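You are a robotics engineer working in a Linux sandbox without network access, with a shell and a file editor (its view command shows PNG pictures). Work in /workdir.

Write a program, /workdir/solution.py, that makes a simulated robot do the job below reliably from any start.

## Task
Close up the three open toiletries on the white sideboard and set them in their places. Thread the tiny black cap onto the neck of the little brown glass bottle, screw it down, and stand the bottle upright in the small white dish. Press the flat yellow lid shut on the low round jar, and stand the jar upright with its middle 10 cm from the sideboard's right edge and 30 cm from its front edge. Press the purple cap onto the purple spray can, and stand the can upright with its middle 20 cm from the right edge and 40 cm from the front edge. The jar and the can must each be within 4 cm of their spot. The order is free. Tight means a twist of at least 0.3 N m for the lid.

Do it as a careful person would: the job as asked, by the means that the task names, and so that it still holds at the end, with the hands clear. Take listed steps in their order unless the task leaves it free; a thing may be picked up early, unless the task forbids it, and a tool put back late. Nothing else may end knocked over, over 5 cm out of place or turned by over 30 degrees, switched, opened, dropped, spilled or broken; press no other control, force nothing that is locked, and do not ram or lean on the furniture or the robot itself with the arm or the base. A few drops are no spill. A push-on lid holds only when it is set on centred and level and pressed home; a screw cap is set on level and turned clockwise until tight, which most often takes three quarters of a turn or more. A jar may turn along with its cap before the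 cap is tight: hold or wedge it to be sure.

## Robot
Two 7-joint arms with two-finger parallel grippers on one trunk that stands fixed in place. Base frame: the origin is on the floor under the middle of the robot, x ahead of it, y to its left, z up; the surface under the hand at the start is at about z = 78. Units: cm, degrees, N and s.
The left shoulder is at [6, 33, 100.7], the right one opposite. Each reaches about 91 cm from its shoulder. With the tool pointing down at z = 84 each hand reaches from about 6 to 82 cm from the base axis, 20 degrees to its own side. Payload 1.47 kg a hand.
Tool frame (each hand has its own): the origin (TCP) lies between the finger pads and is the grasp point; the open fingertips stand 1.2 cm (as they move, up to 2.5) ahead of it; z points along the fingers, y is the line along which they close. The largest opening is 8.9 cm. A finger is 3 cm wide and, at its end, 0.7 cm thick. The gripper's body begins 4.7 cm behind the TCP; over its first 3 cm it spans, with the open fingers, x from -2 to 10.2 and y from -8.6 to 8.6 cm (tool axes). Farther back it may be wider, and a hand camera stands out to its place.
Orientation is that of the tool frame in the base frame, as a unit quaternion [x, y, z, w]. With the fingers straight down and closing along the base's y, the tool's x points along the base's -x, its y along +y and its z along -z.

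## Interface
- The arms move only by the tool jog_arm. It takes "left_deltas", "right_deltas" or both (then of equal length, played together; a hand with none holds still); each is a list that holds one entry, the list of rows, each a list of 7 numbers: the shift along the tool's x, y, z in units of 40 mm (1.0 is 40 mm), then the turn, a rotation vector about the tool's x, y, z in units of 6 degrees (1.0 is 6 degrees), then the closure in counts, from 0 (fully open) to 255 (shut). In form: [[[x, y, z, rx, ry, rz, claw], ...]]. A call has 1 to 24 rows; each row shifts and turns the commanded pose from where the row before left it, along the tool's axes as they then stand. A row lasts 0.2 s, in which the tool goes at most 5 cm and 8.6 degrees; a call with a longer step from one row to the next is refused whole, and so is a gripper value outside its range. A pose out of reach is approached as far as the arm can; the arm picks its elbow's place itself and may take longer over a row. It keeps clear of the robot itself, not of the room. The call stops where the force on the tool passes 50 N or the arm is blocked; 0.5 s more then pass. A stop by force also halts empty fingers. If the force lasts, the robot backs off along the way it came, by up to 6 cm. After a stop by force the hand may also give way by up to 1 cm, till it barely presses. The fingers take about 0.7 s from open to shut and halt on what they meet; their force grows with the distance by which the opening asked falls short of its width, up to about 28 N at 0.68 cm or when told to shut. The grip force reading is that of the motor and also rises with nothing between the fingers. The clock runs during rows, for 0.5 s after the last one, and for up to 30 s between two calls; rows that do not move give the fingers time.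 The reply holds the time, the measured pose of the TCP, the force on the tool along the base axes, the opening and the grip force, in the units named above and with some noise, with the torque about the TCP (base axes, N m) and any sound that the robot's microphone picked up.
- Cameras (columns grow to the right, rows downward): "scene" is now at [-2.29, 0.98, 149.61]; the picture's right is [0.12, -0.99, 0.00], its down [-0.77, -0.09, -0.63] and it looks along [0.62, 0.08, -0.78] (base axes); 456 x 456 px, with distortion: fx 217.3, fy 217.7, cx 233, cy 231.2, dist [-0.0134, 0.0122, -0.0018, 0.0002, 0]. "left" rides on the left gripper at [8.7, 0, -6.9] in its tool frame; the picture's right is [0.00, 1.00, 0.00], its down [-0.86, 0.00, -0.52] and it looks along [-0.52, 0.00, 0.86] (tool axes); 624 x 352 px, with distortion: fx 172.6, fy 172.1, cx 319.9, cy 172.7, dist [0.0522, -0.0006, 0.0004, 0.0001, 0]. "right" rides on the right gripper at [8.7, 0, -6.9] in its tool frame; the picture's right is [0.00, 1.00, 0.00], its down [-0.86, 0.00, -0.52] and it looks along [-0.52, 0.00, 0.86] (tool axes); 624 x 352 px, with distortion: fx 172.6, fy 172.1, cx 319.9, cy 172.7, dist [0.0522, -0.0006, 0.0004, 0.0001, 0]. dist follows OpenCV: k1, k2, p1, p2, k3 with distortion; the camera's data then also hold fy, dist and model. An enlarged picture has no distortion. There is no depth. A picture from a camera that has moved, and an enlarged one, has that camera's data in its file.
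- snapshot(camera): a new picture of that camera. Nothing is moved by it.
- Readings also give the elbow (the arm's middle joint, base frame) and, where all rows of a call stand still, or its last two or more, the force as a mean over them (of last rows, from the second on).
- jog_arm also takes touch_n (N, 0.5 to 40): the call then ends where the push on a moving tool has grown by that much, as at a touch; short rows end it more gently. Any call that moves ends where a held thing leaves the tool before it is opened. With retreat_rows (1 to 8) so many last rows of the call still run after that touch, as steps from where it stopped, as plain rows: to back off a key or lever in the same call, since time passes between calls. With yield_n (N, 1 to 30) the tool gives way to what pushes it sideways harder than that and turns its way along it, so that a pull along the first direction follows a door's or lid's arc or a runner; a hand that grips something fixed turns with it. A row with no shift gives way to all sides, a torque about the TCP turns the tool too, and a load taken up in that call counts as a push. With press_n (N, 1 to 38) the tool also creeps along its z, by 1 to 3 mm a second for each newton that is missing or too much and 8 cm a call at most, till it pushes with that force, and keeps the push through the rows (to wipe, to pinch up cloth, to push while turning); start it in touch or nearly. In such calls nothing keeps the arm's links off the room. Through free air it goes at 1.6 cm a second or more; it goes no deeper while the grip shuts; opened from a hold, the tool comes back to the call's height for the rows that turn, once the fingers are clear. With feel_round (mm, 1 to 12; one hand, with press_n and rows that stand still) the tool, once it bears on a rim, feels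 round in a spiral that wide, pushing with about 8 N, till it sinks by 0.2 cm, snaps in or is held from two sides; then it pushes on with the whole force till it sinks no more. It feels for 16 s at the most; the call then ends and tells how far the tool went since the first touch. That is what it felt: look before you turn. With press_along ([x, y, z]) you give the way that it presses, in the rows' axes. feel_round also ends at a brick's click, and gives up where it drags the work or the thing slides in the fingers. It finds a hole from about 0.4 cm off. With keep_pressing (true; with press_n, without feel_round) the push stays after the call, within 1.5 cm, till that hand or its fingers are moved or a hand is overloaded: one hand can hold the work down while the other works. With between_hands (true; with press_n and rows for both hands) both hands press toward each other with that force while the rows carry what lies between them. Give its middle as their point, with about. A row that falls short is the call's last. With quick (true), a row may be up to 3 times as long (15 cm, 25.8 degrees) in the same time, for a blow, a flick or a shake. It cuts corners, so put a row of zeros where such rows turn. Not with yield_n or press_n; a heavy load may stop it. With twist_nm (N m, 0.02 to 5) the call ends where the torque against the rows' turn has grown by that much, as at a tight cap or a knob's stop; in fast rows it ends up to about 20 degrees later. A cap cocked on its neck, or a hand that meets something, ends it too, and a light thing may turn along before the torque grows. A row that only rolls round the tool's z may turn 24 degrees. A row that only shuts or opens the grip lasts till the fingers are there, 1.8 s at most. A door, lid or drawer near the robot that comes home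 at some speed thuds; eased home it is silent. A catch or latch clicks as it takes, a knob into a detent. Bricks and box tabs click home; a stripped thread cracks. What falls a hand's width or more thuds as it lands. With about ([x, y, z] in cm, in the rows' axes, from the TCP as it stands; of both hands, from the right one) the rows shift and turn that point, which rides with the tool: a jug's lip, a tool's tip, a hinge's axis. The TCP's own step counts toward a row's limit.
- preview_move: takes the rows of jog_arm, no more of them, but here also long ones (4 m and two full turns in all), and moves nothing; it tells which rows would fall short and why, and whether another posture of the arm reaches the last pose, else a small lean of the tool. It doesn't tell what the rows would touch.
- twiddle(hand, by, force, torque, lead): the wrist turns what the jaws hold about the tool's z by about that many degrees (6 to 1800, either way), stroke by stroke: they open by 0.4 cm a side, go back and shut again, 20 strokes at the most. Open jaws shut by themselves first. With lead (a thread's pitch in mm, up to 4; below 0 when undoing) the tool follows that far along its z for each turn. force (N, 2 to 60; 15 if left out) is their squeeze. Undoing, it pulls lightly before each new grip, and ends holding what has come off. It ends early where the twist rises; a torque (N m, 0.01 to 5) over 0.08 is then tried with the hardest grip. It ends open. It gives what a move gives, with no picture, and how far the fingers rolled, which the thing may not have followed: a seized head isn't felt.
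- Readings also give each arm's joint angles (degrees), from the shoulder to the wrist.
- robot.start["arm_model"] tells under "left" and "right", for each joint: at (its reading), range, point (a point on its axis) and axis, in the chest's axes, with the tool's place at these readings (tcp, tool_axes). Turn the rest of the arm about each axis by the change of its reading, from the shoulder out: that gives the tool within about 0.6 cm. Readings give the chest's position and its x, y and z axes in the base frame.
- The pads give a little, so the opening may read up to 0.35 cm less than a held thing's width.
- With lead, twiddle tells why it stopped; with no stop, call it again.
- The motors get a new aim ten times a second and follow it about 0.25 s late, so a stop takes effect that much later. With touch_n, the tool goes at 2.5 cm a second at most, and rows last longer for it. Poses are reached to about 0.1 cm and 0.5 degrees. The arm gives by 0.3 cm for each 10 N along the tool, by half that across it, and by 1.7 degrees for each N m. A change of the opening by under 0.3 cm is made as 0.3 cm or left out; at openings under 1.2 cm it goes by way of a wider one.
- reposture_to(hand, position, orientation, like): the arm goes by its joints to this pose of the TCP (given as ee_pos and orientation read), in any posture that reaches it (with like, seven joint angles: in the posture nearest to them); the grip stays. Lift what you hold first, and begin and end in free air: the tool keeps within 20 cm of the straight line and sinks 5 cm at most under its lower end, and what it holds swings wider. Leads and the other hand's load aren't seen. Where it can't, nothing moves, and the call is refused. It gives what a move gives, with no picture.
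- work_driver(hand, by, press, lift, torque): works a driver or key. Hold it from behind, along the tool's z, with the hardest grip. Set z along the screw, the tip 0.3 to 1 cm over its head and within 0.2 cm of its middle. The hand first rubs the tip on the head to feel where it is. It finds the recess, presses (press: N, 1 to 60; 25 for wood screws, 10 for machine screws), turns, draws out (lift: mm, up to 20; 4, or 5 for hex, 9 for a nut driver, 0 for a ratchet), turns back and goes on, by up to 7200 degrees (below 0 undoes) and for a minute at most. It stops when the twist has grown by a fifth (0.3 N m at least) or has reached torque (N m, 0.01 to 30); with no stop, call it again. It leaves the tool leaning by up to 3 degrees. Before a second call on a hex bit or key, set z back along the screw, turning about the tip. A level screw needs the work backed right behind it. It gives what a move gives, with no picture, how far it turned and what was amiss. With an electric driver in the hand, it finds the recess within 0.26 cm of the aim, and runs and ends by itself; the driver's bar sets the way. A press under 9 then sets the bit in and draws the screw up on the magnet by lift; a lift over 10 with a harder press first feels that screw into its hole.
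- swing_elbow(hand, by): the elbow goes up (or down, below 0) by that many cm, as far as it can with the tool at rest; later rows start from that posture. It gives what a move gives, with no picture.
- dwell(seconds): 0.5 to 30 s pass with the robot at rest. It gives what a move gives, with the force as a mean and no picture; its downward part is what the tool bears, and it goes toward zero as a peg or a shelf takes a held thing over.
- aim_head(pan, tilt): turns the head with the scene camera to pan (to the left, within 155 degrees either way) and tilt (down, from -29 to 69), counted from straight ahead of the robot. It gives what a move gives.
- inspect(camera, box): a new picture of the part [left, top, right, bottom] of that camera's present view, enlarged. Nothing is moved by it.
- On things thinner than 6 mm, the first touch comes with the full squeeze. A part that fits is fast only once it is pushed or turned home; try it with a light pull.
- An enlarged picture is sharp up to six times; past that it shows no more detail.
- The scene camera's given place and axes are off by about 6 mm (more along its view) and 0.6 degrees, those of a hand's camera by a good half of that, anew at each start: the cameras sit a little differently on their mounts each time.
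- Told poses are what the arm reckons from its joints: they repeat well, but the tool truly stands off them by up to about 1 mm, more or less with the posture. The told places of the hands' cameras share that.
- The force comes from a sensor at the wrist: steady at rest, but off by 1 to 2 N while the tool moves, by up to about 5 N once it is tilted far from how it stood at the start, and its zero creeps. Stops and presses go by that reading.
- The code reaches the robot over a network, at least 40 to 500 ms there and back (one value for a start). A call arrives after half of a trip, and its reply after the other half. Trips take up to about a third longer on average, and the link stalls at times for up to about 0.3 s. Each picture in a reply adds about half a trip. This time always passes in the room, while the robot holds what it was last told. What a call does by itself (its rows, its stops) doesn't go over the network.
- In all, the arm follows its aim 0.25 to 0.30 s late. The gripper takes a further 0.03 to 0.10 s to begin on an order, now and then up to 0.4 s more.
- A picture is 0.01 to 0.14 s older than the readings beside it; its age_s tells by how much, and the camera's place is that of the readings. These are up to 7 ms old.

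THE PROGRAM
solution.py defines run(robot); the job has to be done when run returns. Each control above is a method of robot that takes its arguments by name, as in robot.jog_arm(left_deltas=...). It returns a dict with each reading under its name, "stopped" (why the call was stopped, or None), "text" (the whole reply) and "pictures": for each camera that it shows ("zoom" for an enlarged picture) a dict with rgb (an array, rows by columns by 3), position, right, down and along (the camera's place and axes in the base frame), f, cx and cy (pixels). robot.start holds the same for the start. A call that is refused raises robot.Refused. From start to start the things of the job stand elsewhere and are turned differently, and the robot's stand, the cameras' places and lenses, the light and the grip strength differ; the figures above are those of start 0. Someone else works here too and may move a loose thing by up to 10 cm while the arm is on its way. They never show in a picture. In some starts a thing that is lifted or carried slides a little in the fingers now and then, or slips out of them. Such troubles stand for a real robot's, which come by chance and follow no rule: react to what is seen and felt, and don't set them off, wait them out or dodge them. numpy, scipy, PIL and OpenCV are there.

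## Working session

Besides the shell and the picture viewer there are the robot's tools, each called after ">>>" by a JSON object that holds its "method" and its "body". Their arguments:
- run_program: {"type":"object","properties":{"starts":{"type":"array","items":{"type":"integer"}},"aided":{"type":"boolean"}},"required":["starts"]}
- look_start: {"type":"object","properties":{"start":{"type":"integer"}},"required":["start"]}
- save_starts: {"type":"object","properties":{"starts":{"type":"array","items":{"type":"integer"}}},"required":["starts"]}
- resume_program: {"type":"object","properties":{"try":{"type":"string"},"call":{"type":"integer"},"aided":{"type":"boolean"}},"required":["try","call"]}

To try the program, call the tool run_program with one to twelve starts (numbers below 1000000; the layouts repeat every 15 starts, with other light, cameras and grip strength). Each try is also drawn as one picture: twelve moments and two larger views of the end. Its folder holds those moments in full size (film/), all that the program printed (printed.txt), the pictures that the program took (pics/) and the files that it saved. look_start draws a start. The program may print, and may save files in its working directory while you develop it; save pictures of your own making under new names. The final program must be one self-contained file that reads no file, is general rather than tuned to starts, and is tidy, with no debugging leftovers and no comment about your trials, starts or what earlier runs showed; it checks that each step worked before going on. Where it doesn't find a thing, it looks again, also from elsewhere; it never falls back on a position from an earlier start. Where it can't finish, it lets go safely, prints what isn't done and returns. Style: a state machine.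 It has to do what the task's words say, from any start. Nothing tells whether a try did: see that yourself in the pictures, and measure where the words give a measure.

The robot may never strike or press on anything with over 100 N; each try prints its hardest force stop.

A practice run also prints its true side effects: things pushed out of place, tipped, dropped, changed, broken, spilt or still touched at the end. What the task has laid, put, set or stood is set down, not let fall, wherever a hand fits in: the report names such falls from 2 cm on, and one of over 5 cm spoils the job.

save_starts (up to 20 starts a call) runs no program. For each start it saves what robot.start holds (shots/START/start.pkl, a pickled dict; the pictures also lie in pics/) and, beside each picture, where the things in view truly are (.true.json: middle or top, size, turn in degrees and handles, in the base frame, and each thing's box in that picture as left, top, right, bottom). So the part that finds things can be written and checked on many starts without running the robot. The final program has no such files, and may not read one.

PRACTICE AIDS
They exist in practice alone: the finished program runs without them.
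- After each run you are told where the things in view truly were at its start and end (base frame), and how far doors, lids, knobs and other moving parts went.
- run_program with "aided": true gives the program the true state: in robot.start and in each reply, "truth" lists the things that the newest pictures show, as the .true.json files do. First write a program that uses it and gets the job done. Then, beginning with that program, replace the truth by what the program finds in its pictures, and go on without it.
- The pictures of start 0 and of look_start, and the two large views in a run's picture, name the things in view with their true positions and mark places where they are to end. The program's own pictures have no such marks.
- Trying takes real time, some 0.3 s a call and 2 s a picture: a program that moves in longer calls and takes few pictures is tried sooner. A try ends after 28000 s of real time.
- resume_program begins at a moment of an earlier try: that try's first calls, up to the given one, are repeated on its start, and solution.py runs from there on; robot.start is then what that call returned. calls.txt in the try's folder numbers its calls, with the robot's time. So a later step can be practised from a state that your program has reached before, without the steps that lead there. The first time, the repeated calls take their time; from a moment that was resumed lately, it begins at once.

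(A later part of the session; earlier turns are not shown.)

```bash
cd /workdir/dev/parts; cat p0_head.py p1_things.py p2_arm.py
```

```text
"""Closes the bottle, the jar and the spray can on the sideboard and stands them in their places.

A state machine (class Job) picks the next step that can be done, looks at the thing again just before
touching it, and checks every step by sight, sound or feel.  Units: cm, degrees, N; base frame.
"""
import enum
import functools
import itertools
import math
from dataclasses import dataclass, replace

import cv2
import numpy as np
from scipy import ndimage, optimize
from scipy.spatial.transform import Rotation

TOP = 78.0                  # height of the sideboard's top
TRAVEL_Z = TOP + 22.0       # an empty hand at this height clears everything on it
SPOTS = {"jar": (30.0, 10.0), "can": (40.0, 20.0)}      # from the front edge, from the right edge
LID_OF = {"jar": "yellow lid", "can": "purple cap", "bottle": "black cap"}
UP = np.array([0.0, 0.0, 1.0])


class Trouble(Exception):
    """A step did not go as expected."""


# ---------------------------------------------------------------------------------------------- things

@dataclass(frozen=True)
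class Shape:
    """A round thing standing upright."""
    radius: float
    height: float
    width: float            # between the pads, where it is gripped
    grip: float             # height of the fingertips over its foot when it is gripped from above


SHAPES = {
    "yellow lid": Shape(3.6, 1.0, 7.2, 0.15),
    "purple cap": Shape(2.4, 4.3, 4.7, 1.0),
    "black cap": Shape(1.2, 1.8, 2.35, 0.25),
    "jar": Shape(3.2, 4.9, 6.4, 2.2),
    "can": Shape(2.4, 15.4, 4.8, 9.8),
    "bottle": Shape(1.6, 8.0, 3.15, 2.6),
    "dish": Shape(5.5, 2.4, 11.0, 0.0),
    "closed jar": Shape(3.6, 5.3, 7.2, 2.6),
    "closed can": Shape(2.4, 16.6, 4.8, 10.8),
    "closed bottle": Shape(1.6, 8.4, 3.15, 2.8),
}
SEAT = {"jar": 4.3, "can": 12.3, "bottle": 6.6}     # height of the lid's lower edge when it is home
DISH_FLOOR = 0.8


@dataclass
class Thing:
    name: str
    xy: np.ndarray = None       # None while it has not been found
    foot: float = TOP
    closed: bool = False
    placed: bool = False

    @property
    def kind(self):
        return "closed " + self.name if self.closed else self.name

    @property
    def shape(self):
        return SHAPES[self.kind]

    @property
    def base(self):
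        return np.array([*self.xy, self.foot])


@dataclass
class Board:
    """The sideboard's top: its front right corner, its axes, and the low clutter on it."""
    corner: np.ndarray
    inward: np.ndarray          # from the front edge to the back
    depth: float
    clutter: np.ndarray         # rows of x, y, radius, top

    @property
    def axes(self):
        return np.array([self.inward, [-self.inward[1], self.inward[0]]])

    def spot(self, from_front, from_right):
        return self.corner + np.array([from_front, from_right]) @ self.axes

    def local(self, xy):
        return (np.asarray(xy) - self.corner) @ self.axes.T


# ------------------------------------------------------------------------------------------------ arms

FULL_OPENING = 8.87
SHUT = 255


@dataclass(frozen=True)
class Pose:
    """A tool pose: fingers down, leant by tilt about their closing line, then turned by yaw about z."""
    pos: np.ndarray
    yaw: float
    tilt: float = 0.0

    @property
    def axes(self):
        cy, sy, ct, st = (f(math.radians(a)) for a in (self.yaw, self.tilt) for f in (math.cos, math.sin))
        return np.array([[-cy * ct, -sy, cy * st], [-sy * ct, cy, sy * st], [-st, 0.0, -ct]])

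    def moved(self, shift):
        return replace(self, pos=self.pos + shift)

    def at_height(self, z):
        return replace(self, pos=np.array([*self.pos[:2], z]))

    def toward(self, other, share):
        return Pose(*(a + (b - a) * share for a, b in
                      ((self.pos, other.pos), (self.yaw, other.yaw), (self.tilt, other.tilt))))


def tip_reach(opening):
    """How far the fingertips stand ahead of the TCP."""
    return float(np.interp(opening, [0, 1.9, 3.3, 4.7, 6.1, 7.5, 8.87], [2.45, 2.54, 2.48, 2.36, 2.09, 1.73, 1.21]))


class Link:
    """The robot, with its newest readings and the sounds heard since they were last cleared."""

    def __init__(self, robot):
        self.robot = robot
        self.reading = robot.start
        self.heard = ""

    def call(self, control, **arguments):
        try:
            reply = getattr(self.robot, control)(**arguments)
        except self.robot.Refused as refusal:
            raise Trouble(f"{control} was refused: {refusal}") from None
        if "left_ee_pos" in reply:
            self.reading = reply
        self.heard += " " + str(reply.get("heard", ""))
        return reply


class Arm:
    """One arm.  Keeps the pose last commanded, since jog_arm takes steps from there."""

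    WRIST_BACK, WRIST_OFFSET, LONGEST = 24.7, 7.6, 64.0
    PLAIN_POSTURE = [0.0, -39.0, 0.0, 127.0, 0.0, 91.0, 0.0]

    def __init__(self, link, side):
        self.link, self.side = link, side
        self.sign = 1 if side == "left" else -1
        start = link.robot.start
        self.shoulder = np.array(start["chest position"]) + start["arm_model"][side]["point"][0]
        self.claw = 0
        self.held = None            # the Thing in the fingers
        self.held_at = None         # the middle of its foot, in tool axes
        self.mount = np.zeros(6)    # correction to the told pose of the hand's camera
        self.aim_pos, self.aim_axes = self.measured()
        self.pose = Pose(self.aim_pos, 0.0)
        self.adopt_reading()
        spin = self.read("joint angles")[6] + 180
        self.pose = replace(self.pose, yaw=self.pose.yaw + 360 * round(
            (self.bearing(self.aim_pos) + self.sign * spin - self.pose.yaw) / 360))

    def read(self, name):
        return self.link.reading[f"{self.side}_{name}"]

    def measured(self):
        return np.array(self.read("ee_pos"), float), Rotation.from_quat(self.read("orientation")).as_matrix()

    def adopt_reading(self):
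        """Takes the measured pose for the commanded one, as the robot does after a stop."""
        self.aim_pos, self.aim_axes = self.measured()
        axes = self.aim_axes
        yaw = math.degrees(math.atan2(-axes[0, 1], axes[1, 1]))
        yaw += 360 * round((self.pose.yaw - yaw) / 360)
        self.pose = Pose(self.aim_pos, yaw, math.degrees(math.atan2(-axes[2, 0], -axes[2, 2])))

    def bearing(self, pos):
        return math.degrees(math.atan2(pos[1] - self.shoulder[1], pos[0] - self.shoulder[0]))

    def pose_at(self, pos, spin, tilt=0.0):
        """The pose whose last joint is spin degrees from where the camera faces the arm's own shoulder."""
        return Pose(np.array(pos, float), self.bearing(pos) + self.sign * spin, tilt)

    def wrist(self, pose):
        """Where the forearm ends when the tool has this pose."""
        along = pose.axes[:, 2]
        back = pose.pos - self.WRIST_BACK * along
        inward = self.shoulder - back - (self.shoulder - back) @ along * along
        return back + self.WRIST_OFFSET * inward / np.linalg.norm(inward)

    def stretch(self, pose):
        return float(np.linalg.norm(self.wrist(pose) - self.shoulder))

    def reaches(self, pose):
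        return 24.0 < self.stretch(pose) < self.LONGEST

    def jog(self, rows, **options):
        return self.link.call("jog_arm", **{f"{self.side}_deltas": [rows]}, **options)

    def move(self, *path, step=4.0, turn=8.0, **options):
        """Goes through the poses in straight lines.  True if a stop that was asked for ended the move."""
        poses, last = [], self.pose
        for pose in path:
            swing = math.hypot(pose.yaw - last.yaw, pose.tilt - last.tilt)
            count = math.ceil(max(np.linalg.norm(pose.pos - last.pos) / step, swing / turn) - 1e-3)
            poses += [last.toward(pose, (i + 1) / count) for i in range(count)]
            last = pose
        for first in range(0, len(poses), 24):
            rows, pos, axes = [], self.aim_pos, self.aim_axes
            for pose in poses[first:first + 24]:
                spin = Rotation.from_matrix(axes.T @ pose.axes).as_rotvec(degrees=True)
                rows.append([*(axes.T @ (pose.pos - pos) / 4.0).tolist(), *(spin / 6.0).tolist(), self.claw])
                pos, axes = pose.pos, pose.axes
            stopped = self.jog(rows, **options)["stopped"]
            self.pose, self.aim_pos, self.aim_axes = pose, pos, axes
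            astray = np.linalg.norm(self.measured()[0] - pos) > 1.0
            if stopped or astray:
                self.adopt_reading()
            self.check_hold()
            if stopped and "asked" in stopped:
                return True
            if stopped or astray:
                raise Trouble(f"the {self.side} arm did not get there: {stopped or 'it fell short'}")
        return False

    def feel_round(self):
        self.jog([[0.0] * 6 + [self.claw]] * 3, press_n=8, feel_round=3)
        self.adopt_reading()
        self.check_hold()

    def set_claw(self, claw):
        self.claw = claw
        self.jog([[0.0] * 6 + [claw]])

    def open_to(self, opening):
        self.held = None
        self.set_claw(int(np.clip(round(SHUT * (1 - opening / FULL_OPENING)), 0, SHUT)))

    def grip(self, thing):
        self.set_claw(SHUT)
        if abs(self.read("opening") - thing.shape.width) > 0.35:
            raise Trouble(f"the fingers closed to {self.read('opening')} cm on the {thing.name}")
        pos, axes = self.measured()
        self.held, self.held_at = thing, axes.T @ (thing.base - pos) * [1, 0, 1]

    def check_hold(self):
        if self.held and self.read("opening") < self.held.shape.width - 0.6:
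            thing, self.held = self.held, None
            thing.xy = None
            raise Trouble(f"the {thing.name} left the fingers")

    def pose_for(self, foot, like):
        """The pose, turned as like, that brings the held thing's foot to the given point."""
        return replace(like, pos=np.asarray(foot) - like.axes @ self.held_at)

    def travel(self, goal):
        """Empty-handed: up, across and down.  The hand turns at the end that is nearer its shoulder."""
        here = self.pose.at_height(max(self.pose.pos[2], TRAVEL_Z))
        there = goal.at_height(max(goal.pos[2], TRAVEL_Z))
        nearer = np.linalg.norm(here.pos - self.shoulder) < np.linalg.norm(there.pos - self.shoulder)
        middle = here.toward(there, 0.3 if nearer else 0.7)
        turned = there if nearer else here
        self.move(here, replace(turned, pos=middle.pos), there, goal)

    def park(self):
        """Goes out of the way, and into the plain posture if the elbow has wandered."""
        rest = self.pose_at(self.shoulder + [27.0, 6.0 * self.sign, 10.0], 180.0)
        if np.linalg.norm(self.pose.pos - rest.pos) > 2:
            self.travel(rest)
        if np.abs(np.array(self.read("joint angles")) - self.PLAIN_POSTURE).max() > 45:
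            self.reposture(rest, self.PLAIN_POSTURE)

    def reposture(self, pose, joints):
        self.link.call("reposture_to", hand=self.side, position=pose.pos.tolist(), like=joints,
                       orientation=Rotation.from_matrix(pose.axes).as_quat().tolist())
        self.pose = pose
        self.adopt_reading()

    def raise_elbow(self):
        if self.read("elbow")[2] < self.shoulder[2] + 12.0:
            self.link.call("swing_elbow", hand=self.side, by=20.0)
```

```bash
cd /workdir/dev/parts; cat p3_truth.py p3a_vision.py p3b_looks.py
```

```text
import pickle
def _project(pic, P):
    d = np.atleast_2d(P) - pic['position']
    x = d @ pic['right'] / (d @ pic['along']); y = d @ pic['down'] / (d @ pic['along'])
    if pic.get('dist') is not None:
        k1, k2, p1, p2, k3 = pic['dist']; r2 = x * x + y * y
        g = 1 + k1 * r2 + k2 * r2 ** 2 + k3 * r2 ** 3
        x, y = x * g + 2 * p1 * x * y + p2 * (r2 + 2 * x * x), y * g + p1 * (r2 + 2 * y * y) + 2 * p2 * x * y
    return np.stack([pic['cx'] + pic['f'] * x, pic['cy'] + pic.get('fy', pic['f']) * y], -1)
def _truth(rep):
    out = {}
    for t in rep.get('truth', []):
        if 'size' not in t: continue
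        n = t['name']
        if n == 'lid':
            s = sorted(t['size'])
            n = 'yellow lid' if s[-1] > 6.5 else 'purple cap' if s[-1] > 4 else 'black cap'
        else: n = n.split()[-1]
        out.setdefault(n, t)
    return out
class Eyes:
    def __init__(s, link):
        s.link = link; s.n = 0; s.T = _truth(link.robot.start); s.told = dict(link.robot.start['pictures']); s.start = link.robot.start
    def note(s):
        for n, t in _truth(s.link.reading).items(): s.T[n] = t
    def shoot(s, cam, pts, tag, arm=None):
        if arm:
            p0 = np.array(s.start[cam + '_ee_pos']); R0 = Rotation.from_quat(s.start[cam + '_orientation']).as_matrix()
            p, R = arm.measured(); M = R @ R0.T; c = s.start['pictures'][cam]
            pic = dict(c, position=p + M @ (c['position'] - p0), right=M @ c['right'], down=M @ c['down'], along=M @ c['along'])
        else: pic = s.told[cam]
        H, W = pic['rgb'].shape[:2]
        uv = _project(pic, pts); lo = np.clip(uv.min(0), 0, [W - 20, H - 20]); hi = np.clip(uv.max(0), 20, [W, H])
        rep = s.link.call('inspect', camera=cam, box=[int(lo[0]), int(lo[1]), int(hi[0]), int(hi[1])])
        s.note(); s.n += 1
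        d = dict(rep['pictures']['zoom']); d['truth'] = dict(s.T); d['fresh'] = list(_truth(rep)); d['read'] = {k: v for k, v in rep.items() if k not in ('pictures', 'truth')}; d['cam'] = cam
        pickle.dump(d, open(f'{s.n:03d}_{tag}.pkl'.replace(' ', ''), 'wb'))
    def survey(s, things):
        s.link.call('aim_head', pan=0, tilt=52)
        s.told['scene'] = s.link.call('snapshot', camera='scene')['pictures']['scene']; s.note()
        s.shoot('scene', np.array([[x, y, 78] for x in (28, 105) for y in (-42, 42)]), 'scene')
        for n, t in things.items(): t.xy = np.array(s.T[n]['centre'][:2])
        top = s.T['top']['top'] if 'top' in s.T else [68, 45]
        corner = np.array([top[0] - 33.2, top[1] - 75.])
        clutter = np.array([[corner[0] + a, corner[1] + b, 3, 82.5] for a in np.arange(27, 49, 3) for b in (64, 78.6)])
        return Board(corner, np.array([1., 0]), 66.4, clutter)
    def cloud(s, foot, shape, m):
        return np.array([foot + [a * (shape.radius + m), b * (shape.radius + m), z] for a in (-1, 1) for b in (-1, 1) for z in (0, shape.height)])
    def sight(s, arm, thing, tag):
        s.shoot(arm.side, s.cloud(thing.base, thing.shape, 8 if tag == 'high' else 1.5), f'{tag}_{thing.kind}', arm)
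        t = s.T[thing.name]
        if t['tilt'] > 10: raise Trouble(f'{thing.name} tipped {t}')
        thing.xy = np.array(t['centre'][:2])
    def held(s, arm, tag):
        p, R = arm.measured()
        if arm.held.name in LID_OF.values() and tag in ('taken', 'view') or tag in ('carried', 'lifted'):
            s.shoot(arm.side, s.cloud(p + R @ arm.held_at, arm.held.shape, 1.0), f'held{tag}_{arm.held.kind}', arm)
        s.note(); t = s.T[arm.held.name]
        h = {'yellow lid': 0.95}.get(arm.held.name, SHAPES[arm.held.name].height)
        at = R.T @ (np.array(t['centre']) - [0, 0, h / 2] - p)
        if np.abs(at - arm.held_at).max() > 0.16 or t['tilt'] > 1: print('  SLID', tag, arm.held.name, (at - arm.held_at).round(2), 'tilt', t['tilt'], arm.read('opening'))
        if tag == 'view' and np.abs(at - arm.held_at).max() > 0.12: arm.held_at = at
# ---------------------------------------------------------------------------------------------- vision

@dataclass(frozen=True)
class Look:
    """How a round thing looks: its profile (radius, height) from the foot up, and circles drawn on it.

    Each edge names the cue in which it shows and the usual step of that cue from outside to inside;
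    a step of either sign is written with the cue "any"."""
    profile: tuple              # (radius, height, cue, step); the cue holds from this corner to the next
    rings: tuple = ()           # (radius, height, cue, step)

    def raised(self, by):
        return Look(*(tuple((r, z + by, *edge) for r, z, *edge in part) for part in (self.profile, self.rings)))

    def under(self, lid):
        """This thing with the lid on it."""
        seat = lid.profile[0][1]
        return Look(tuple(corner for corner in self.profile if corner[1] < seat) + lid.profile,
                    tuple(ring for ring in self.rings if ring[1] < seat) + lid.rings)

    def edges(self, eye):
        """Points, outward normals, cues and steps of the edges seen from the eye (own axes, foot at 0)."""
        radii, heights = np.array([corner[:2] for corner in self.profile]).T
        away, bearing = max(math.hypot(*eye[:2]), 1e-6), math.atan2(eye[1], eye[0])
        corners = np.array([(0.0, heights[0]), *zip(radii, heights), (0.0, heights[-1])])
        slopes = np.diff(corners, axis=0)
        rows = []

        def circle(radius):
            count = int(12 + 10 * radius)
            return (np.arange(count) + 0.5) * 2 * np.pi / count

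        def facing(i, angles):
            return slopes[i, 1] * (away * np.cos(angles) - corners[i, 0]) > slopes[i, 0] * (eye[2] - corners[i, 1])

        for radius, z, *edge in self.rings:
            rows += [(radius, z, a, 0.0, 0.0, 1.0, *edge) for a in circle(radius)]
        for i, (radius, z, *edge) in enumerate(self.profile):
            angles = circle(radius)
            rows += [(radius, z, a, 0.0, 0.0, -1.0, *edge) for a in angles[facing(i, angles) != facing(i + 1, angles)]]
            dr, dz = slopes[i + 1]
            grazing = (radius + dr / dz * (eye[2] - z)) / away if dz > 0.3 else 2.0
            if abs(grazing) < 1:
                count = math.ceil(dz * away / np.linalg.norm(eye) / 0.5)
                rows += [(radius + s * dr, z + s * dz, side * math.acos(grazing), dr, dz, -1.0, *edge)
                         for s in (np.arange(count) + 0.5) / count for side in (-1, 1)]
        r, z, angle, dr, dz, drawn, cues, steps = (np.array(column) for column in zip(*rows))
        radial = np.stack([np.cos(angle + bearing), np.sin(angle + bearing), 0 * angle], 1)
        points = r[:, None] * radial + z[:, None] * UP
        tangents = np.where(dz[:, None] > 0, dr[:, None] * radial + dz[:, None] * UP, np.cross(UP, radial))
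        sight = eye - points
        sight /= np.linalg.norm(sight, axis=1, keepdims=True)
        normals = np.cross(tangents, sight)
        inside = np.where(drawn > 0, z, np.clip(z, heights[0] + 0.4, heights[-1] - 0.4))[:, None] * UP
        normals *= (np.sign(np.sum(normals * (points - inside), 1)) / np.linalg.norm(normals, axis=1))[:, None]
        ray = points[:, None] + np.arange(0.25, 18.0, 0.25)[:, None] * sight[:, None]
        solid = np.interp(ray[..., 2], heights, radii, left=0, right=0) - 0.08
        seen = ~np.any(np.hypot(ray[..., 0], ray[..., 1]) < solid, axis=1) & (cues != "")
        return points[seen], normals[seen], cues[seen], steps[seen]


class Picture:
    """An undistorted picture with its camera, as cues that do not depend on the light."""

    def __init__(self, rgb, eye, axes, focal, centre, white):
        self.eye, self.axes, self.focal, self.centre = eye, axes, focal, centre
        red, green, blue = np.moveaxis(rgb / white, 2, 0).astype(np.float32)
        level = (red + green + blue) / 3 + 0.1
        self.cues = {"bright": np.log(level), "warm": (red - blue) / level,
                     "purple": ((red + blue) / 2 - green) / level}
        self.cues["any"] = self.cues["bright"]
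        self.hidden = np.zeros(rgb.shape[:2], np.float32)
        self.slopes = {}

    def project(self, points):
        local = (points - self.eye) @ self.axes.T
        return self.centre + self.focal * local[..., :2] / np.maximum(local[..., 2:], 0.5)

    @staticmethod
    def sample(image, pixels, outside=0.0):
        return cv2.remap(image, pixels.astype(np.float32), None, cv2.INTER_LINEAR, borderValue=outside)

    def slope(self, cue, blur):
        """The cue's gradient, scaled so that it gives the height of a sharp step."""
        if (cue, blur) not in self.slopes:
            soft = cv2.GaussianBlur(self.cues[cue], (0, 0), blur)
            self.slopes[cue, blur] = np.dstack(np.gradient(soft)[::-1]) * np.float32(2.5 * math.hypot(blur, 0.8))
        return self.slopes[cue, blur]

    def match(self, look, feet, grain, turn=np.eye(3)):
        """For each of some points close together, how well a thing standing there fits (0 to 1)."""
        middle = feet.mean(0)
        points, normals, cues, steps = look.edges((self.eye - middle) @ turn)
        points, normals = points @ turn.T, normals @ turn.T
        ends = self.project(middle + points + 0.01 * np.array([normals, np.cross(normals, self.eye - middle - points)]))
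        across, along = ends - self.project(middle + points)
        blur = 2 ** (round(2 * math.log2(max(60 * grain * np.median(np.linalg.norm(across, axis=1)), 0.8))) / 2)
        along /= np.linalg.norm(along, axis=1, keepdims=True)
        inward = along[:, ::-1] * [1, -1]
        inward *= -np.sign(np.sum(inward * across, 1, keepdims=True))
        pixels = self.project(feet[:, None] + points)
        shown = 1 - self.sample(self.hidden, pixels, 1.0)
        fit = np.zeros(shown.shape)
        for cue in set(cues):
            own = cues == cue
            slope = self.sample(self.slope(cue, blur), pixels[:, own])
            rise, skew = np.sum(slope * inward[own], 2), np.sum(slope * along[own], 2)
            rise = np.abs(rise) if cue == "any" else rise * np.sign(steps[own])
            rise = np.maximum(rise - np.abs(skew), 0)
            fit[:, own] = rise / (rise + np.abs(steps[own]) / 2)
        return np.sum(fit * shown, 1) / np.maximum(shown.sum(1), 0.7 * len(points))

    def refine(self, look, foot, reach, ways=np.eye(3)[:2], turn=np.eye(3), finest=0.02):
        """(fit, foot) of the best fit within reach of the foot, shifting it along the given ways."""
        grain, count = min(reach / 3, 0.3), max(3, math.ceil(reach / 0.3))
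        while True:
            grid = np.array(list(itertools.product(range(-count, count + 1), repeat=len(ways))))
            feet = foot + grain * grid @ ways
            fits = self.match(look, feet, max(grain, 0.05), turn)
            foot = feet[np.argmax(fits)]
            if grain <= finest:
                return float(fits.max()), foot
            grain, count = grain / 2, 3


LOOKS = {
    "yellow lid": Look(((3.5, 0.0, "warm", 0.6), (3.57, 0.85, "warm", 0.8), (3.45, 0.95, "warm", 0.8)),
                       ((2.58, 0.9, "bright", -0.5), (2.25, 0.9, "bright", 0.8))),
    "purple cap": Look(((2.38, 0.0, "purple", 0.3), (2.31, 3.92, "purple", 0.3), (2.1, 4.3, "purple", 0.3))),
    "black cap": Look(((1.15, 0.0, "bright", -0.8), (1.14, 1.68, "bright", -0.8), (1.01, 1.8, "bright", -0.8))),
    "jar": Look(((3.1, 0.0, "any", 0.15), (3.2, 4.9, "any", 0.1)),
                ((3.08, 4.95, "bright", -0.15), (3.15, 4.9, "warm", 0.1), (3.0, 3.5, "warm", 0.1))),
    "can": Look(((2.4, 0.0, "any", 0.3), (2.38, 12.1, "any", 0.2), (1.45, 13.9, "", 0), (1.45, 14.4, "", 0),
                 (0.75, 14.41, "", 0), (0.75, 15.3, "", 0)),
                ((1.6, 14.28, "bright", -0.4), (0.85, 15.0, "bright", 0.4), (2.35, 12.0, "purple", -0.15))),
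    "bottle": Look(((1.6, 0.0, "any", 0.2), (1.6, 4.6, "bright", -0.3), (0.9, 5.7, "warm", 0.2),
                    (0.95, 7.7, "", 0), (0.85, 8.0, "", 0)),
                   ((0.88, 8.0, "bright", -0.4), (0.65, 8.0, "bright", 0.4), (1.55, 4.45, "warm", 0.2))),
    "dish": Look(((3.0, 0.0, "any", 0.1), (5.52, 2.25, "warm", 0.1), (5.45, 2.4, "warm", 0.1))),
}
LOOKS.update({"closed " + name: LOOKS[name].under(LOOKS[lid].raised(SEAT[name])) for name, lid in LID_OF.items()})
```

```bash
cd /workdir/dev/parts; cat p4_plan.py p5_job.py p6_debug.py
```

```text
# -------------------------------------------------------------------------------------------- planning

HOLD_YAW, HOLD_TILT, HOLD_HEIGHT, HOLD_AHEAD = 90.0, -80.0, 4.5, 1.2    # the hand that steadies the bottle
HOLD_POSTURE = [15.0, 25.0, 0.0, 120.0, 95.0, 80.0, -150.0]             # its joints, with the elbow high
SCREW_YAW, SCREW_STROKE = -268.0, 56.0      # the screwing hand keeps its flat side to that hand's camera


def box_points(xs, ys, zs):
    grid = [np.linspace(a, b, max(2, math.ceil((b - a) / 1.5) + 1)) for a, b in (xs, ys, zs)]
    points = np.array(list(itertools.product(*grid)))
    return points[np.any((points == points.min(0)) | (points == points.max(0)), axis=1)]


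HAND_BODY = np.vstack([box_points((-2.9, 2.9), (-5.4, 5.4), (-8.0, -4.6)),
                       box_points((-3.8, 3.8), (-5.2, 5.2), (-14.5, -9.5)),
                       box_points((-3.8, 3.8), (-4.5, 4.5), (-28.0, -16.0))[::3],
                       box_points((-5.4, -4.0), (-2.0, 2.0), (-11.6, -7.4)),
                       box_points((7.4, 11.1), (-1.4, 1.4), (-9.4, -5.8)),
                       box_points((4.5, 6.5), (-0.5, 0.5), (-11.0, -9.0))])


@functools.cache
def finger_points(opening):
    inner, tip, knee = opening / 2, tip_reach(opening), 5.6 + 0.34 * opening
    finger = np.vstack([box_points((-1.5, 1.5), (inner, inner + 0.7), (tip - 1.3, tip)),
                        box_points((-1.5, 1.5), (inner, inner + 1.5), (tip - 5.5, tip - 1.3)),
                        [(x, inner + 1.5 + s * (knee - inner - 1.5), tip - 3.3 - s * 3.6)
                         for x in (-1.2, 1.2) for s in (0.33, 0.67, 1.0)]])
    return np.vstack([finger, finger * [1, -1, 1]])


def gap_to(points, cylinders, enough=3.0):
    """The least distance from the points to upright cylinders (rows of x, y, radius, top), up to enough."""
    low, high = points.min(0) - enough, points.max(0) + enough
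    x, y, radius, top = cylinders.T
    near = (x + radius > low[0]) & (x - radius < high[0]) & (y + radius > low[1]) & (y - radius < high[1])
    x, y, radius, top = cylinders[near & (top > low[2])].T
    points = points[points[:, 2] < top.max(initial=0.0) + enough]
    aside = np.hypot(points[:, :1] - x, points[:, 1:2] - y) - radius
    return float(np.maximum(aside, points[:, 2:] - top).min(initial=enough))


def opening_for(thing):
    return min(FULL_OPENING, thing.shape.width + 2.4)


def grip_pose(arm, thing, xy, foot, spin, tilt):
    """The tool pose that has the thing between the middles of the pads."""
    tip = tip_reach(thing.shape.width)
    pose = arm.pose_at([*xy, foot + thing.shape.grip + 1.5], spin, tilt)
    return pose.moved(-(tip - 1.5) * pose.axes[:, 2])


def holding_pose(xy):
    pose = Pose(np.array([*xy, TOP + HOLD_HEIGHT]), HOLD_YAW, HOLD_TILT)
    return pose.moved(-HOLD_AHEAD * pose.axes[:, 2] * [1, 1, 0])


@dataclass
class Step:
    """One thing to be taken up and either set down or put on its container."""
    thing: Thing
    arm: Arm
    take: Pose
    put: Pose
    target: np.ndarray          # where its foot is to go
    onto: Thing = None          # the container, for a lid
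    final: bool = False         # the target is the thing's place


class Planner:
    """Chooses hands, grips, spots and routes that keep clear of everything else."""

    LEAST_GAP, GOOD_GAP = 0.8, 2.5
    TILTS = (0.0, -15.0, -25.0, -35.0, -45.0, -55.0, -62.0)

    def __init__(self, arms, things, board):
        self.arms, self.things, self.board = arms, things, board

    def cylinders(self, *but):
        rows = [[*t.xy, t.shape.radius, t.foot + t.shape.height] for t in self.things.values()
                if t.xy is not None and not any(t is other for other in but)]
        return np.vstack([np.reshape(rows, (-1, 4)), self.board.clutter])

    def hand_gap(self, arm, pose, opening, cylinders):
        """The room round the hand and the forearm at this pose."""
        hand = pose.pos + np.vstack([HAND_BODY, finger_points(opening)]) @ pose.axes.T
        to_wall = self.board.depth - self.board.local(hand[:, :2])[:, 0].max()
        wrist = arm.wrist(pose)
        forearm = wrist + np.linspace(0, 0.6, 12)[:, None] * (arm.shoulder - wrist)
        return min(gap_to(hand, cylinders), gap_to(forearm, cylinders, 9.0) - 6.0, to_wall)

    def room_at(self, xy, thing, *but):
        radius = thing.shape.radius
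        return gap_to(np.array([[*xy, TOP]]), self.cylinders(thing, *but), radius + 5.0) - radius

    def best_grip(self, arm, thing, xy, foot, tilt, *but):
        """(merit, pose) of the best way to have the thing in the fingers at this point, or None."""
        cylinders = self.cylinders(thing, *but)
        found = []
        for spin in np.arange(45.0, 316.0, 15.0):
            pose = grip_pose(arm, thing, xy, foot, spin, tilt)
            if arm.reaches(pose) and arm.reaches(pose.at_height(TRAVEL_Z)):
                gap = self.hand_gap(arm, pose, opening_for(thing), cylinders)
                strain = max(arm.stretch(pose), arm.stretch(pose.at_height(TRAVEL_Z)), 60.0) - 60.0
                if gap >= self.LEAST_GAP:
                    found.append((min(gap, self.GOOD_GAP) - abs(spin - 180) / 200 - strain / 4, pose))
        return max(found, key=lambda f: f[0], default=None)

    def transfer(self, thing, target, *but, onto=None, arms=None, final=False):
        """The best step that takes the thing to the target, or None."""
        found = []
        for arm in arms or self.arms:
            for tilt in (0.0,) if onto else self.TILTS:
                put = self.best_grip(arm, thing, target[:2], target[2], tilt, *but)
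                take = put and self.best_grip(arm, thing, thing.xy, thing.foot, tilt)
                if take:
                    found.append((take[0] + put[0] + tilt / 30 - arm.stretch(put[1]) / 100,
                                  Step(thing, arm, take[1], put[1], np.array(target), onto, final)))
        return max(found, key=lambda f: f[0], default=(0, None))[1]

    def close(self, container):
        lid = self.things[LID_OF[container.name]]
        seat = container.base + SEAT[container.name] * UP
        if container.name != "bottle":
            return self.transfer(lid, seat, container, onto=container)
        step = self.can_screw_at(container.xy) and self.transfer(lid, seat, container, onto=container,
                                                                 arms=self.arms[1:])
        return replace(step, put=replace(step.put, yaw=SCREW_YAW)) if step else None

    def can_screw_at(self, xy):
        """Whether both hands have room at a bottle standing here."""
        bottle, cap = self.things["bottle"], self.things["black cap"]
        from_front = self.board.local(xy)[0]
        if not (42.0 <= xy[0] <= 58.0 and -10.0 <= xy[1] <= 10.0 and from_front > 6.0):
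            return False
        left, right = self.arms
        others = self.cylinders(bottle, cap)
        hold = holding_pose(xy)
        forearm = hold.pos + box_points((-14.0, 4.0), (18.0, 34.0), (5.0, 8.0))
        screws = [Pose(np.array([*xy, TOP + 9.0]), SCREW_YAW + s * SCREW_STROKE) for s in (-0.5, 0.0, 0.5)]
        return min(gap_to(forearm, others), self.hand_gap(left, hold, opening_for(bottle), others),
                   *(self.hand_gap(right, pose, 3.5, others) for pose in screws)) > 1.5

    def place_of(self, container):
        if container.name == "bottle":
            return self.things["dish"].base + DISH_FLOOR * UP
        return np.array([*self.board.spot(*SPOTS[container.name]), TOP])

    def place(self, container):
        target = self.place_of(container)
        but = [self.things["dish"]] if container.name == "bottle" else []
        for shift in ((0, 0), (-1.5, 0), (0, -1.5), (0, 1.5), (1.5, 0))[:1 if but else None]:
            if self.room_at(target[:2] + shift, container, *but) > 1.0:
                step = self.transfer(container, target + [*shift, 0], final=True)
                if step and not self.blocks_others(container, step.target[:2]):
                    return step
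        return None

    def blocks_others(self, container, xy):
        """Whether the container, standing here, would leave the hands no room at another one's place."""
        home, container.xy = container.xy, xy
        others = [self.things[name] for name in LID_OF if name != container.name]
        loose = [t for t in self.things.values() if t is not container and not t.placed and t.name != "dish"]

        def can_be_placed(other):
            target, closed = self.place_of(other), replace(other, closed=True)
            return any(self.best_grip(arm, closed, target[:2], target[2], tilt, *loose)
                       for tilt in self.TILTS for arm in self.arms)

        blocked = not all(other.placed or can_be_placed(other) for other in others)
        container.xy = home
        return blocked

    def shift(self, thing, useful):
        """A step that takes the thing to the nearest free spot for which useful() then holds, or None."""
        home = thing.xy
        places = [self.place_of(self.things[name])[:2] for name in SPOTS if name != thing.name]
        spots = [self.board.spot(a, b) for a in np.arange(9.0, 40.0, 3.0) for b in np.arange(12.0, 64.0, 3.0)]
        spots = [xy for xy in spots if np.linalg.norm(xy - home) > 2.0 and self.room_at(xy, thing) > 1.5
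                 and min(np.linalg.norm(xy - place) for place in places) > 12.0]
        spots.sort(key=lambda xy: np.linalg.norm(xy - home) - 6 * self.room_at(xy, thing))
        for xy in spots:
            thing.xy = xy
            good = useful()
            thing.xy = home
            step = good and self.transfer(thing, [*xy, TOP])
            if step:
                return step
        return None

    def next_step(self):
        """The next thing that can be done, else a move that makes room for one, else None."""
        can, jar, bottle = (self.things[name] for name in ("can", "jar", "bottle"))
        pending = [c for c in (can, jar, bottle) if not c.placed]
        for container in pending:
            step = self.advance(container)
            if step:
                return step
        for container in pending:
            lid = self.things.get(LID_OF[container.name])
            movable = [lid] if container.closed else [container, lid]
            for thing in [t for t in movable + [c for c in pending if c is not container] if t]:
                step = self.graspable(thing) and self.shift(thing, lambda: self.advance(container))
                if step:
                    return step
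        for thing in pending:
            step = self.graspable(thing) and self.shift(thing, lambda: True)
            if step:
                return step
        return None

    def advance(self, container):
        return self.place(container) if container.closed else self.close(container)

    def graspable(self, thing):
        return self.transfer(thing, thing.base) is not None

    def route(self, arm, goal):
        """Poses that carry the held thing to the goal pose, as low as there is room for."""
        thing, start = arm.held, arm.pose
        cylinders = self.cylinders(thing)
        spread = cylinders + [0, 0, thing.shape.radius + 0.7, 0.0 if thing.name in LID_OF.values() else 2.5]
        below = (start.axes @ arm.held_at)[2]
        back = (start.pos - goal.pos) * [1, 1, 0]
        distance = max(np.linalg.norm(back), 1e-6)
        across = np.cross(back, UP) / distance
        margin = min(4.0, *(self.board.local((p.pos + p.axes @ arm.held_at)[:2]).min() - 0.5 for p in (start, goal)))

        def clear(a, b):
            count = 2 + int(max(np.linalg.norm(b.pos - a.pos) / 2, abs(b.yaw - a.yaw) / 10))
            for share in np.linspace(0, 1, count):
                pose = a.toward(b, share)
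                foot = pose.pos + pose.axes @ arm.held_at
                if (self.board.local(foot[:2]).min() < margin or not arm.reaches(pose)
                        or gap_to(foot[None], spread) < 0.3
                        or self.hand_gap(arm, pose, thing.shape.width, cylinders) < self.LEAST_GAP):
                    return False
            return True

        for height in (3.0, 6.5, 9.5, 18.0):
            z = max(TOP + height - below, start.pos[2] + 2.5)
            lifted, over = start.at_height(z), goal.at_height(max(z, goal.pos[2]))
            for short in (0.0, 3.0, 6.0, 9.0, 12.0):
                near = goal.at_height(z).moved(back * min(short / distance, 1.0))
                risen = near.at_height(over.pos[2])
                if not (clear(near, risen) and clear(risen, over)):
                    continue
                for aside in (0, 5, -5, 10, -10, 16, -16):
                    middle = lifted.toward(near, 0.5).moved(across * aside)
                    for via in (middle, replace(middle, yaw=lifted.yaw), replace(middle, yaw=near.yaw)):
                        if clear(lifted, via) and clear(via, near):
                            return [lifted, via, near, risen, over, goal]
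        raise Trouble(f"there is no clear way for the {thing.name}")
# ------------------------------------------------------------------------------------------------- job

class State(enum.Enum):
    SURVEY = enum.auto()
    CALIBRATE = enum.auto()
    CHOOSE = enum.auto()
    APPROACH = enum.auto()
    TAKE = enum.auto()
    CARRY = enum.auto()
    SET_DOWN = enum.auto()
    STEADY_BOTTLE = enum.auto()
    SET_LID_ON = enum.auto()
    PRESS_LID = enum.auto()
    SCREW_CAP = enum.auto()
    RECOVER = enum.auto()
    FINISH = enum.auto()


class Job:
    """The state machine.  Each state is the method of its name and returns the next state."""

    MOST_TROUBLES = 12
    TIGHT = 0.42            # N m

    def __init__(self, robot):
        self.link = Link(robot)
        self.left, self.right = self.arms = [Arm(self.link, "left"), Arm(self.link, "right")]
        self.things = {name: Thing(name) for name in (*LID_OF, *LID_OF.values(), "dish")}
        self.eyes = Eyes(self.link)
        self.planner = self.step = None
        self.calibrated = False
        self.troubles = 0

    def run(self):
        state = State.SURVEY
        while state:
            try:
                state = getattr(self, state.name.lower())()
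            except Trouble as trouble:
                print(f"{state.name}: {trouble}")
                self.troubles += 1
                state = State.RECOVER if self.troubles < 6 else None

    def survey(self):
        for arm in self.arms:
            arm.park()
        board = self.eyes.survey(self.things)
        if self.troubles: print({n: (self.eyes.T[n]["centre"], self.eyes.T[n]["tilt"]) for n in self.things if self.eyes.T[n]["tilt"] > 5 or n == self.step.thing.name})
        self.planner = Planner(self.arms, self.things, board)
        return State.CHOOSE if self.calibrated else State.CALIBRATE

    def calibrate(self):
        lid = self.things["yellow lid"]
        for arm in self.arms:
            for k, (z, spin) in enumerate([(22, 60), (22, 180), (22, 300), (7, 300), (7, 180), (7, 60)]):
                pose = arm.pose_at([*lid.xy, TOP + z], spin)
                if z < 20 and min(self.planner.hand_gap(arm, replace(pose, yaw=y), FULL_OPENING, self.planner.cylinders()) for y in range(0, 360, 20)) < 1:
                    break
                if not arm.reaches(pose): continue
                arm.move(pose) if k else arm.travel(pose)
                self.eyes.sight(arm, lid, f"cal{arm.side}")
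            arm.park()
        self.calibrated = True
        return State.CHOOSE

    def choose(self):
        if all(self.things[name].placed for name in LID_OF):
            return State.FINISH
        self.step = self.planner.next_step()
        if not self.step:
            raise Trouble("no step can be done")
        s = self.step
        note(f"STEP {s.thing.kind} {s.arm.side} take {s.take.pos.round(1)} {s.take.yaw:.0f} {s.take.tilt} put {s.put.pos.round(1)} {s.put.yaw:.0f} t={self.link.reading['time_s']}")
        return State.APPROACH

    def approach(self):
        step, arm, thing = self.step, self.step.arm, self.step.thing
        for other in self.arms:
            if other is not arm:
                other.park()
        arm.open_to(opening_for(thing))
        planned = thing.xy
        arm.travel(step.take.at_height(TRAVEL_Z))
        self.eyes.sight(arm, thing, "high")
        if np.linalg.norm(thing.xy - planned) > 2.0:
            print("MOVED", thing.name, planned, thing.xy)
            return State.SURVEY
        take = step.take.moved([*(thing.xy - planned), 0])
        arm.move(take.moved((thing.shape.height - thing.shape.grip + 3.0) * UP))
        self.eyes.sight(arm, thing, "low")
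        if np.linalg.norm(thing.xy - planned) > 2.0:
            print("MOVED low", thing.name, planned, thing.xy)
            return State.SURVEY
        step.take = step.take.moved([*(thing.xy - planned), 0])
        return State.TAKE

    def take(self):
        step, arm, thing = self.step, self.step.arm, self.step.thing
        arm.move(step.take.at_height(arm.pose.pos[2]))
        if arm.move(step.take, step=0.5, touch_n=5):
            raise Trouble(f"the hand met something on its way down to the {thing.name}")
        arm.grip(thing)
        self.eyes.held(arm, "taken")
        return State.CARRY

    def carry(self):
        step, arm = self.step, self.step.arm
        if step.onto:
            aside, above = {"jar": (-5.5, 2.0), "can": (-4.0, 1.5), "bottle": (10.0, -4.0)}[step.onto.name]
            put = arm.pose_for(step.onto.base + (step.onto.shape.height + above) * UP, step.put)
            put = put.moved(aside * put.axes[:, 0])
        else:
            put = arm.pose_for(step.target + (3.0 if step.target[2] == TOP else 5.0) * UP, step.put)
        path = self.planner.route(arm, put)
        note("  route", [(p.pos.round(1).tolist(), round(p.yaw)) for p in path])
        arm.move(path[0], step=1.0)
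        self.eyes.held(arm, "lifted")
        arm.move(*path[1:], step=2.0, turn=6.0)
        self.eyes.held(arm, "carried")
        if not step.onto:
            return State.SET_DOWN
        return State.STEADY_BOTTLE if step.onto.name == "bottle" else State.SET_LID_ON

    def set_down(self):
        step, arm, thing = self.step, self.step.arm, self.step.thing
        put = arm.pose_for(step.target, step.put)
        if not arm.move(put.moved(-0.8 * UP), step=0.25, touch_n=3):
            raise Trouble(f"the {thing.name} met nothing to stand on")
        note("  down at", (arm.pose.pos - put.pos).round(2))
        thing.xy, thing.foot = step.target[:2], step.target[2]
        arm.open_to(opening_for(thing))
        arm.move(arm.pose.moved((thing.shape.height - thing.shape.grip + 3.0) * UP), step=2.0)
        self.eyes.sight(arm, thing, "set")
        thing.placed = step.final
        return State.CHOOSE

    def steady_bottle(self):
        bottle = self.step.onto
        self.left.open_to(opening_for(bottle))
        self.left.reposture(holding_pose(bottle.xy + [0.0, 10.0]).at_height(TRAVEL_Z + 10.0), HOLD_POSTURE)
        self.left.move(holding_pose(bottle.xy).at_height(TRAVEL_Z), holding_pose(bottle.xy).moved(8.0 * UP))
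        note("  elbow", self.left.read("elbow"))
        self.left.raise_elbow()
        self.eyes.sight(self.left, bottle, "hold")
        hold = holding_pose(bottle.xy)
        self.left.move(hold.moved(8.0 * UP))
        if self.left.move(hold, step=0.5, touch_n=6):
            raise Trouble("the left hand met something on its way down to the bottle")
        self.left.grip(bottle)
        print("  elbow", self.left.read("elbow"), self.left.read("joint angles"))
        return State.SET_LID_ON

    def set_lid_on(self):
        step, arm, container = self.step, self.step.arm, self.step.onto
        if container.name == "bottle":
            view = arm.pose_for(container.base + (container.shape.height + 3.5) * UP, step.put)
            arm.move(arm.pose.at_height(view.pos[2]), view, step=2.0)
        self.eyes.sight(arm, container, "under")
        self.eyes.held(arm, "view")
        home = arm.pose_for(container.base + SEAT[container.name] * UP, step.put)
        arm.move(home.at_height(arm.pose.pos[2]), step=2.0)
        arm.move(home.moved((container.shape.height - SEAT[container.name] + 0.6) * UP), step=1.0)
        arm.move(home.moved(-0.3 * UP), step=0.15, touch_n=3)
        step.put = home
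        note("  lid rests at", (arm.pose.pos - home.pos).round(2))
        return State.SCREW_CAP if container.name == "bottle" else State.PRESS_LID

    def press_lid(self):
        step, arm, container = self.step, self.step.arm, self.step.onto
        self.link.heard = ""
        for force in (15, 19):
            arm.move(arm.pose.moved(-1.4 * UP), step=0.06, touch_n=force)
            note("  press", force, (arm.pose.pos - step.put.pos).round(2), self.link.heard, arm.read("wrist_force"))
            if "snap" in self.link.heard:
                break
        arm.open_to(opening_for(step.thing))
        arm.move(arm.pose.moved((step.thing.shape.height + 3.0) * UP), step=2.0)
        container.closed = True
        del self.things[step.thing.name]
        self.eyes.sight(arm, container, "closed")
        return State.CHOOSE

    def screw_cap(self):
        step, arm, bottle = self.step, self.step.arm, self.step.onto
        cap = step.thing
        if arm.pose.pos[2] - step.put.pos[2] > 0.8:
            arm.feel_round()
            note("  feel", self.link.reading["stopped"], (arm.pose.pos - step.put.pos).round(2))
        centre = step.put.at_height(arm.pose.pos[2])
        arm.move(centre)
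        turned = 0.0
        for stroke in range(10):
            before = arm.pose
            arm.move(before.moved(-0.1 * UP))
            end = replace(centre, yaw=SCREW_YAW - SCREW_STROKE / 2).at_height(before.pos[2] - 0.16)
            tight = arm.move(end, turn=4.0, twist_nm=self.TIGHT)
            turned += before.yaw - arm.pose.yaw
            note("  stroke", round(turned), (arm.pose.pos - step.put.pos).round(2), arm.read("ft_torque"), arm.read("wrist_force"), tight, self.link.heard)
            if tight:
                break
            arm.open_to(cap.shape.width + 1.0)
            arm.move(replace(step.put, yaw=SCREW_YAW + SCREW_STROKE / 2).moved(0.2 * UP))
            arm.set_claw(SHUT)
        arm.open_to(cap.shape.width + 1.5)
        arm.move(replace(arm.pose, yaw=SCREW_YAW).moved(6.0 * UP), step=2.0)
        bottle.closed = True
        del self.things[cap.name]
        self.eyes.sight(arm, bottle, "screwed")
        arm.move(arm.pose.moved(12.0 * arm.pose.axes[:, 0]))
        arm.park()
        self.left.open_to(opening_for(bottle))
        self.left.move(self.left.pose.moved(8.0 * UP), step=2.0)
        self.eyes.sight(self.left, bottle, "released")
        self.left.park()
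        return State.CHOOSE

    def recover(self):
        for arm in self.arms[::-1]:
            if arm.held and arm.held.name == "bottle" and abs(arm.pose.tilt) > 70:
                arm.open_to(6)
            elif arm.held:
                return None
            arm.open_to(FULL_OPENING if arm.read("opening") > 1 else 3)
            arm.park()
        return State.SURVEY

    def finish(self):
        for arm in self.arms:
            arm.park()
        self.eyes.survey(self.things)
        print("done", self.link.reading["time_s"])
        return None


def run(robot):
    Job(robot).run()


_call = Link.call
_log = open("log.txt", "w")
_count = [0]
def _logged(self, control, **arguments):
    _count[0] += 1
    short = {k: (f"{len(v[0])} rows sum {np.round(np.sum(v[0], 0)[:6] * [4, 4, 4, 6, 6, 6], 2).tolist()} claw {v[0][-1][6]}" if k.endswith("deltas") else v) for k, v in arguments.items()}
    _log.write(f"#{_count[0]} {control} {short}\n"); _log.flush()
    reply = _call(self, control, **arguments)
    if control not in ("inspect", "snapshot"):
        side = "left" if "left_deltas" in arguments or arguments.get("hand") == "left" else "right"
        keep = {k.replace(side + "_", ""): v for k, v in reply.items() if k in ("time_s", "stopped", "heard") or k in [side + "_" + n for n in ("ee_pos", "wrist_force", "ft_torque", "opening", "grip_force", "joint angles", "mean force")]}
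        _log.write(f"    {keep}\n")
        extra = [l for l in reply["text"].split("\n") if not l.startswith(("left_", "right_", "time_s", "chest", "head", "truth"))]
        if extra: _log.write(f"    {' | '.join(extra)[:500]}\n")
        _log.flush()
    return reply
Link.call = _logged
def note(*a):
    _log.write("@ " + " ".join(str(x) for x in a) + "\n"); _log.flush()
```

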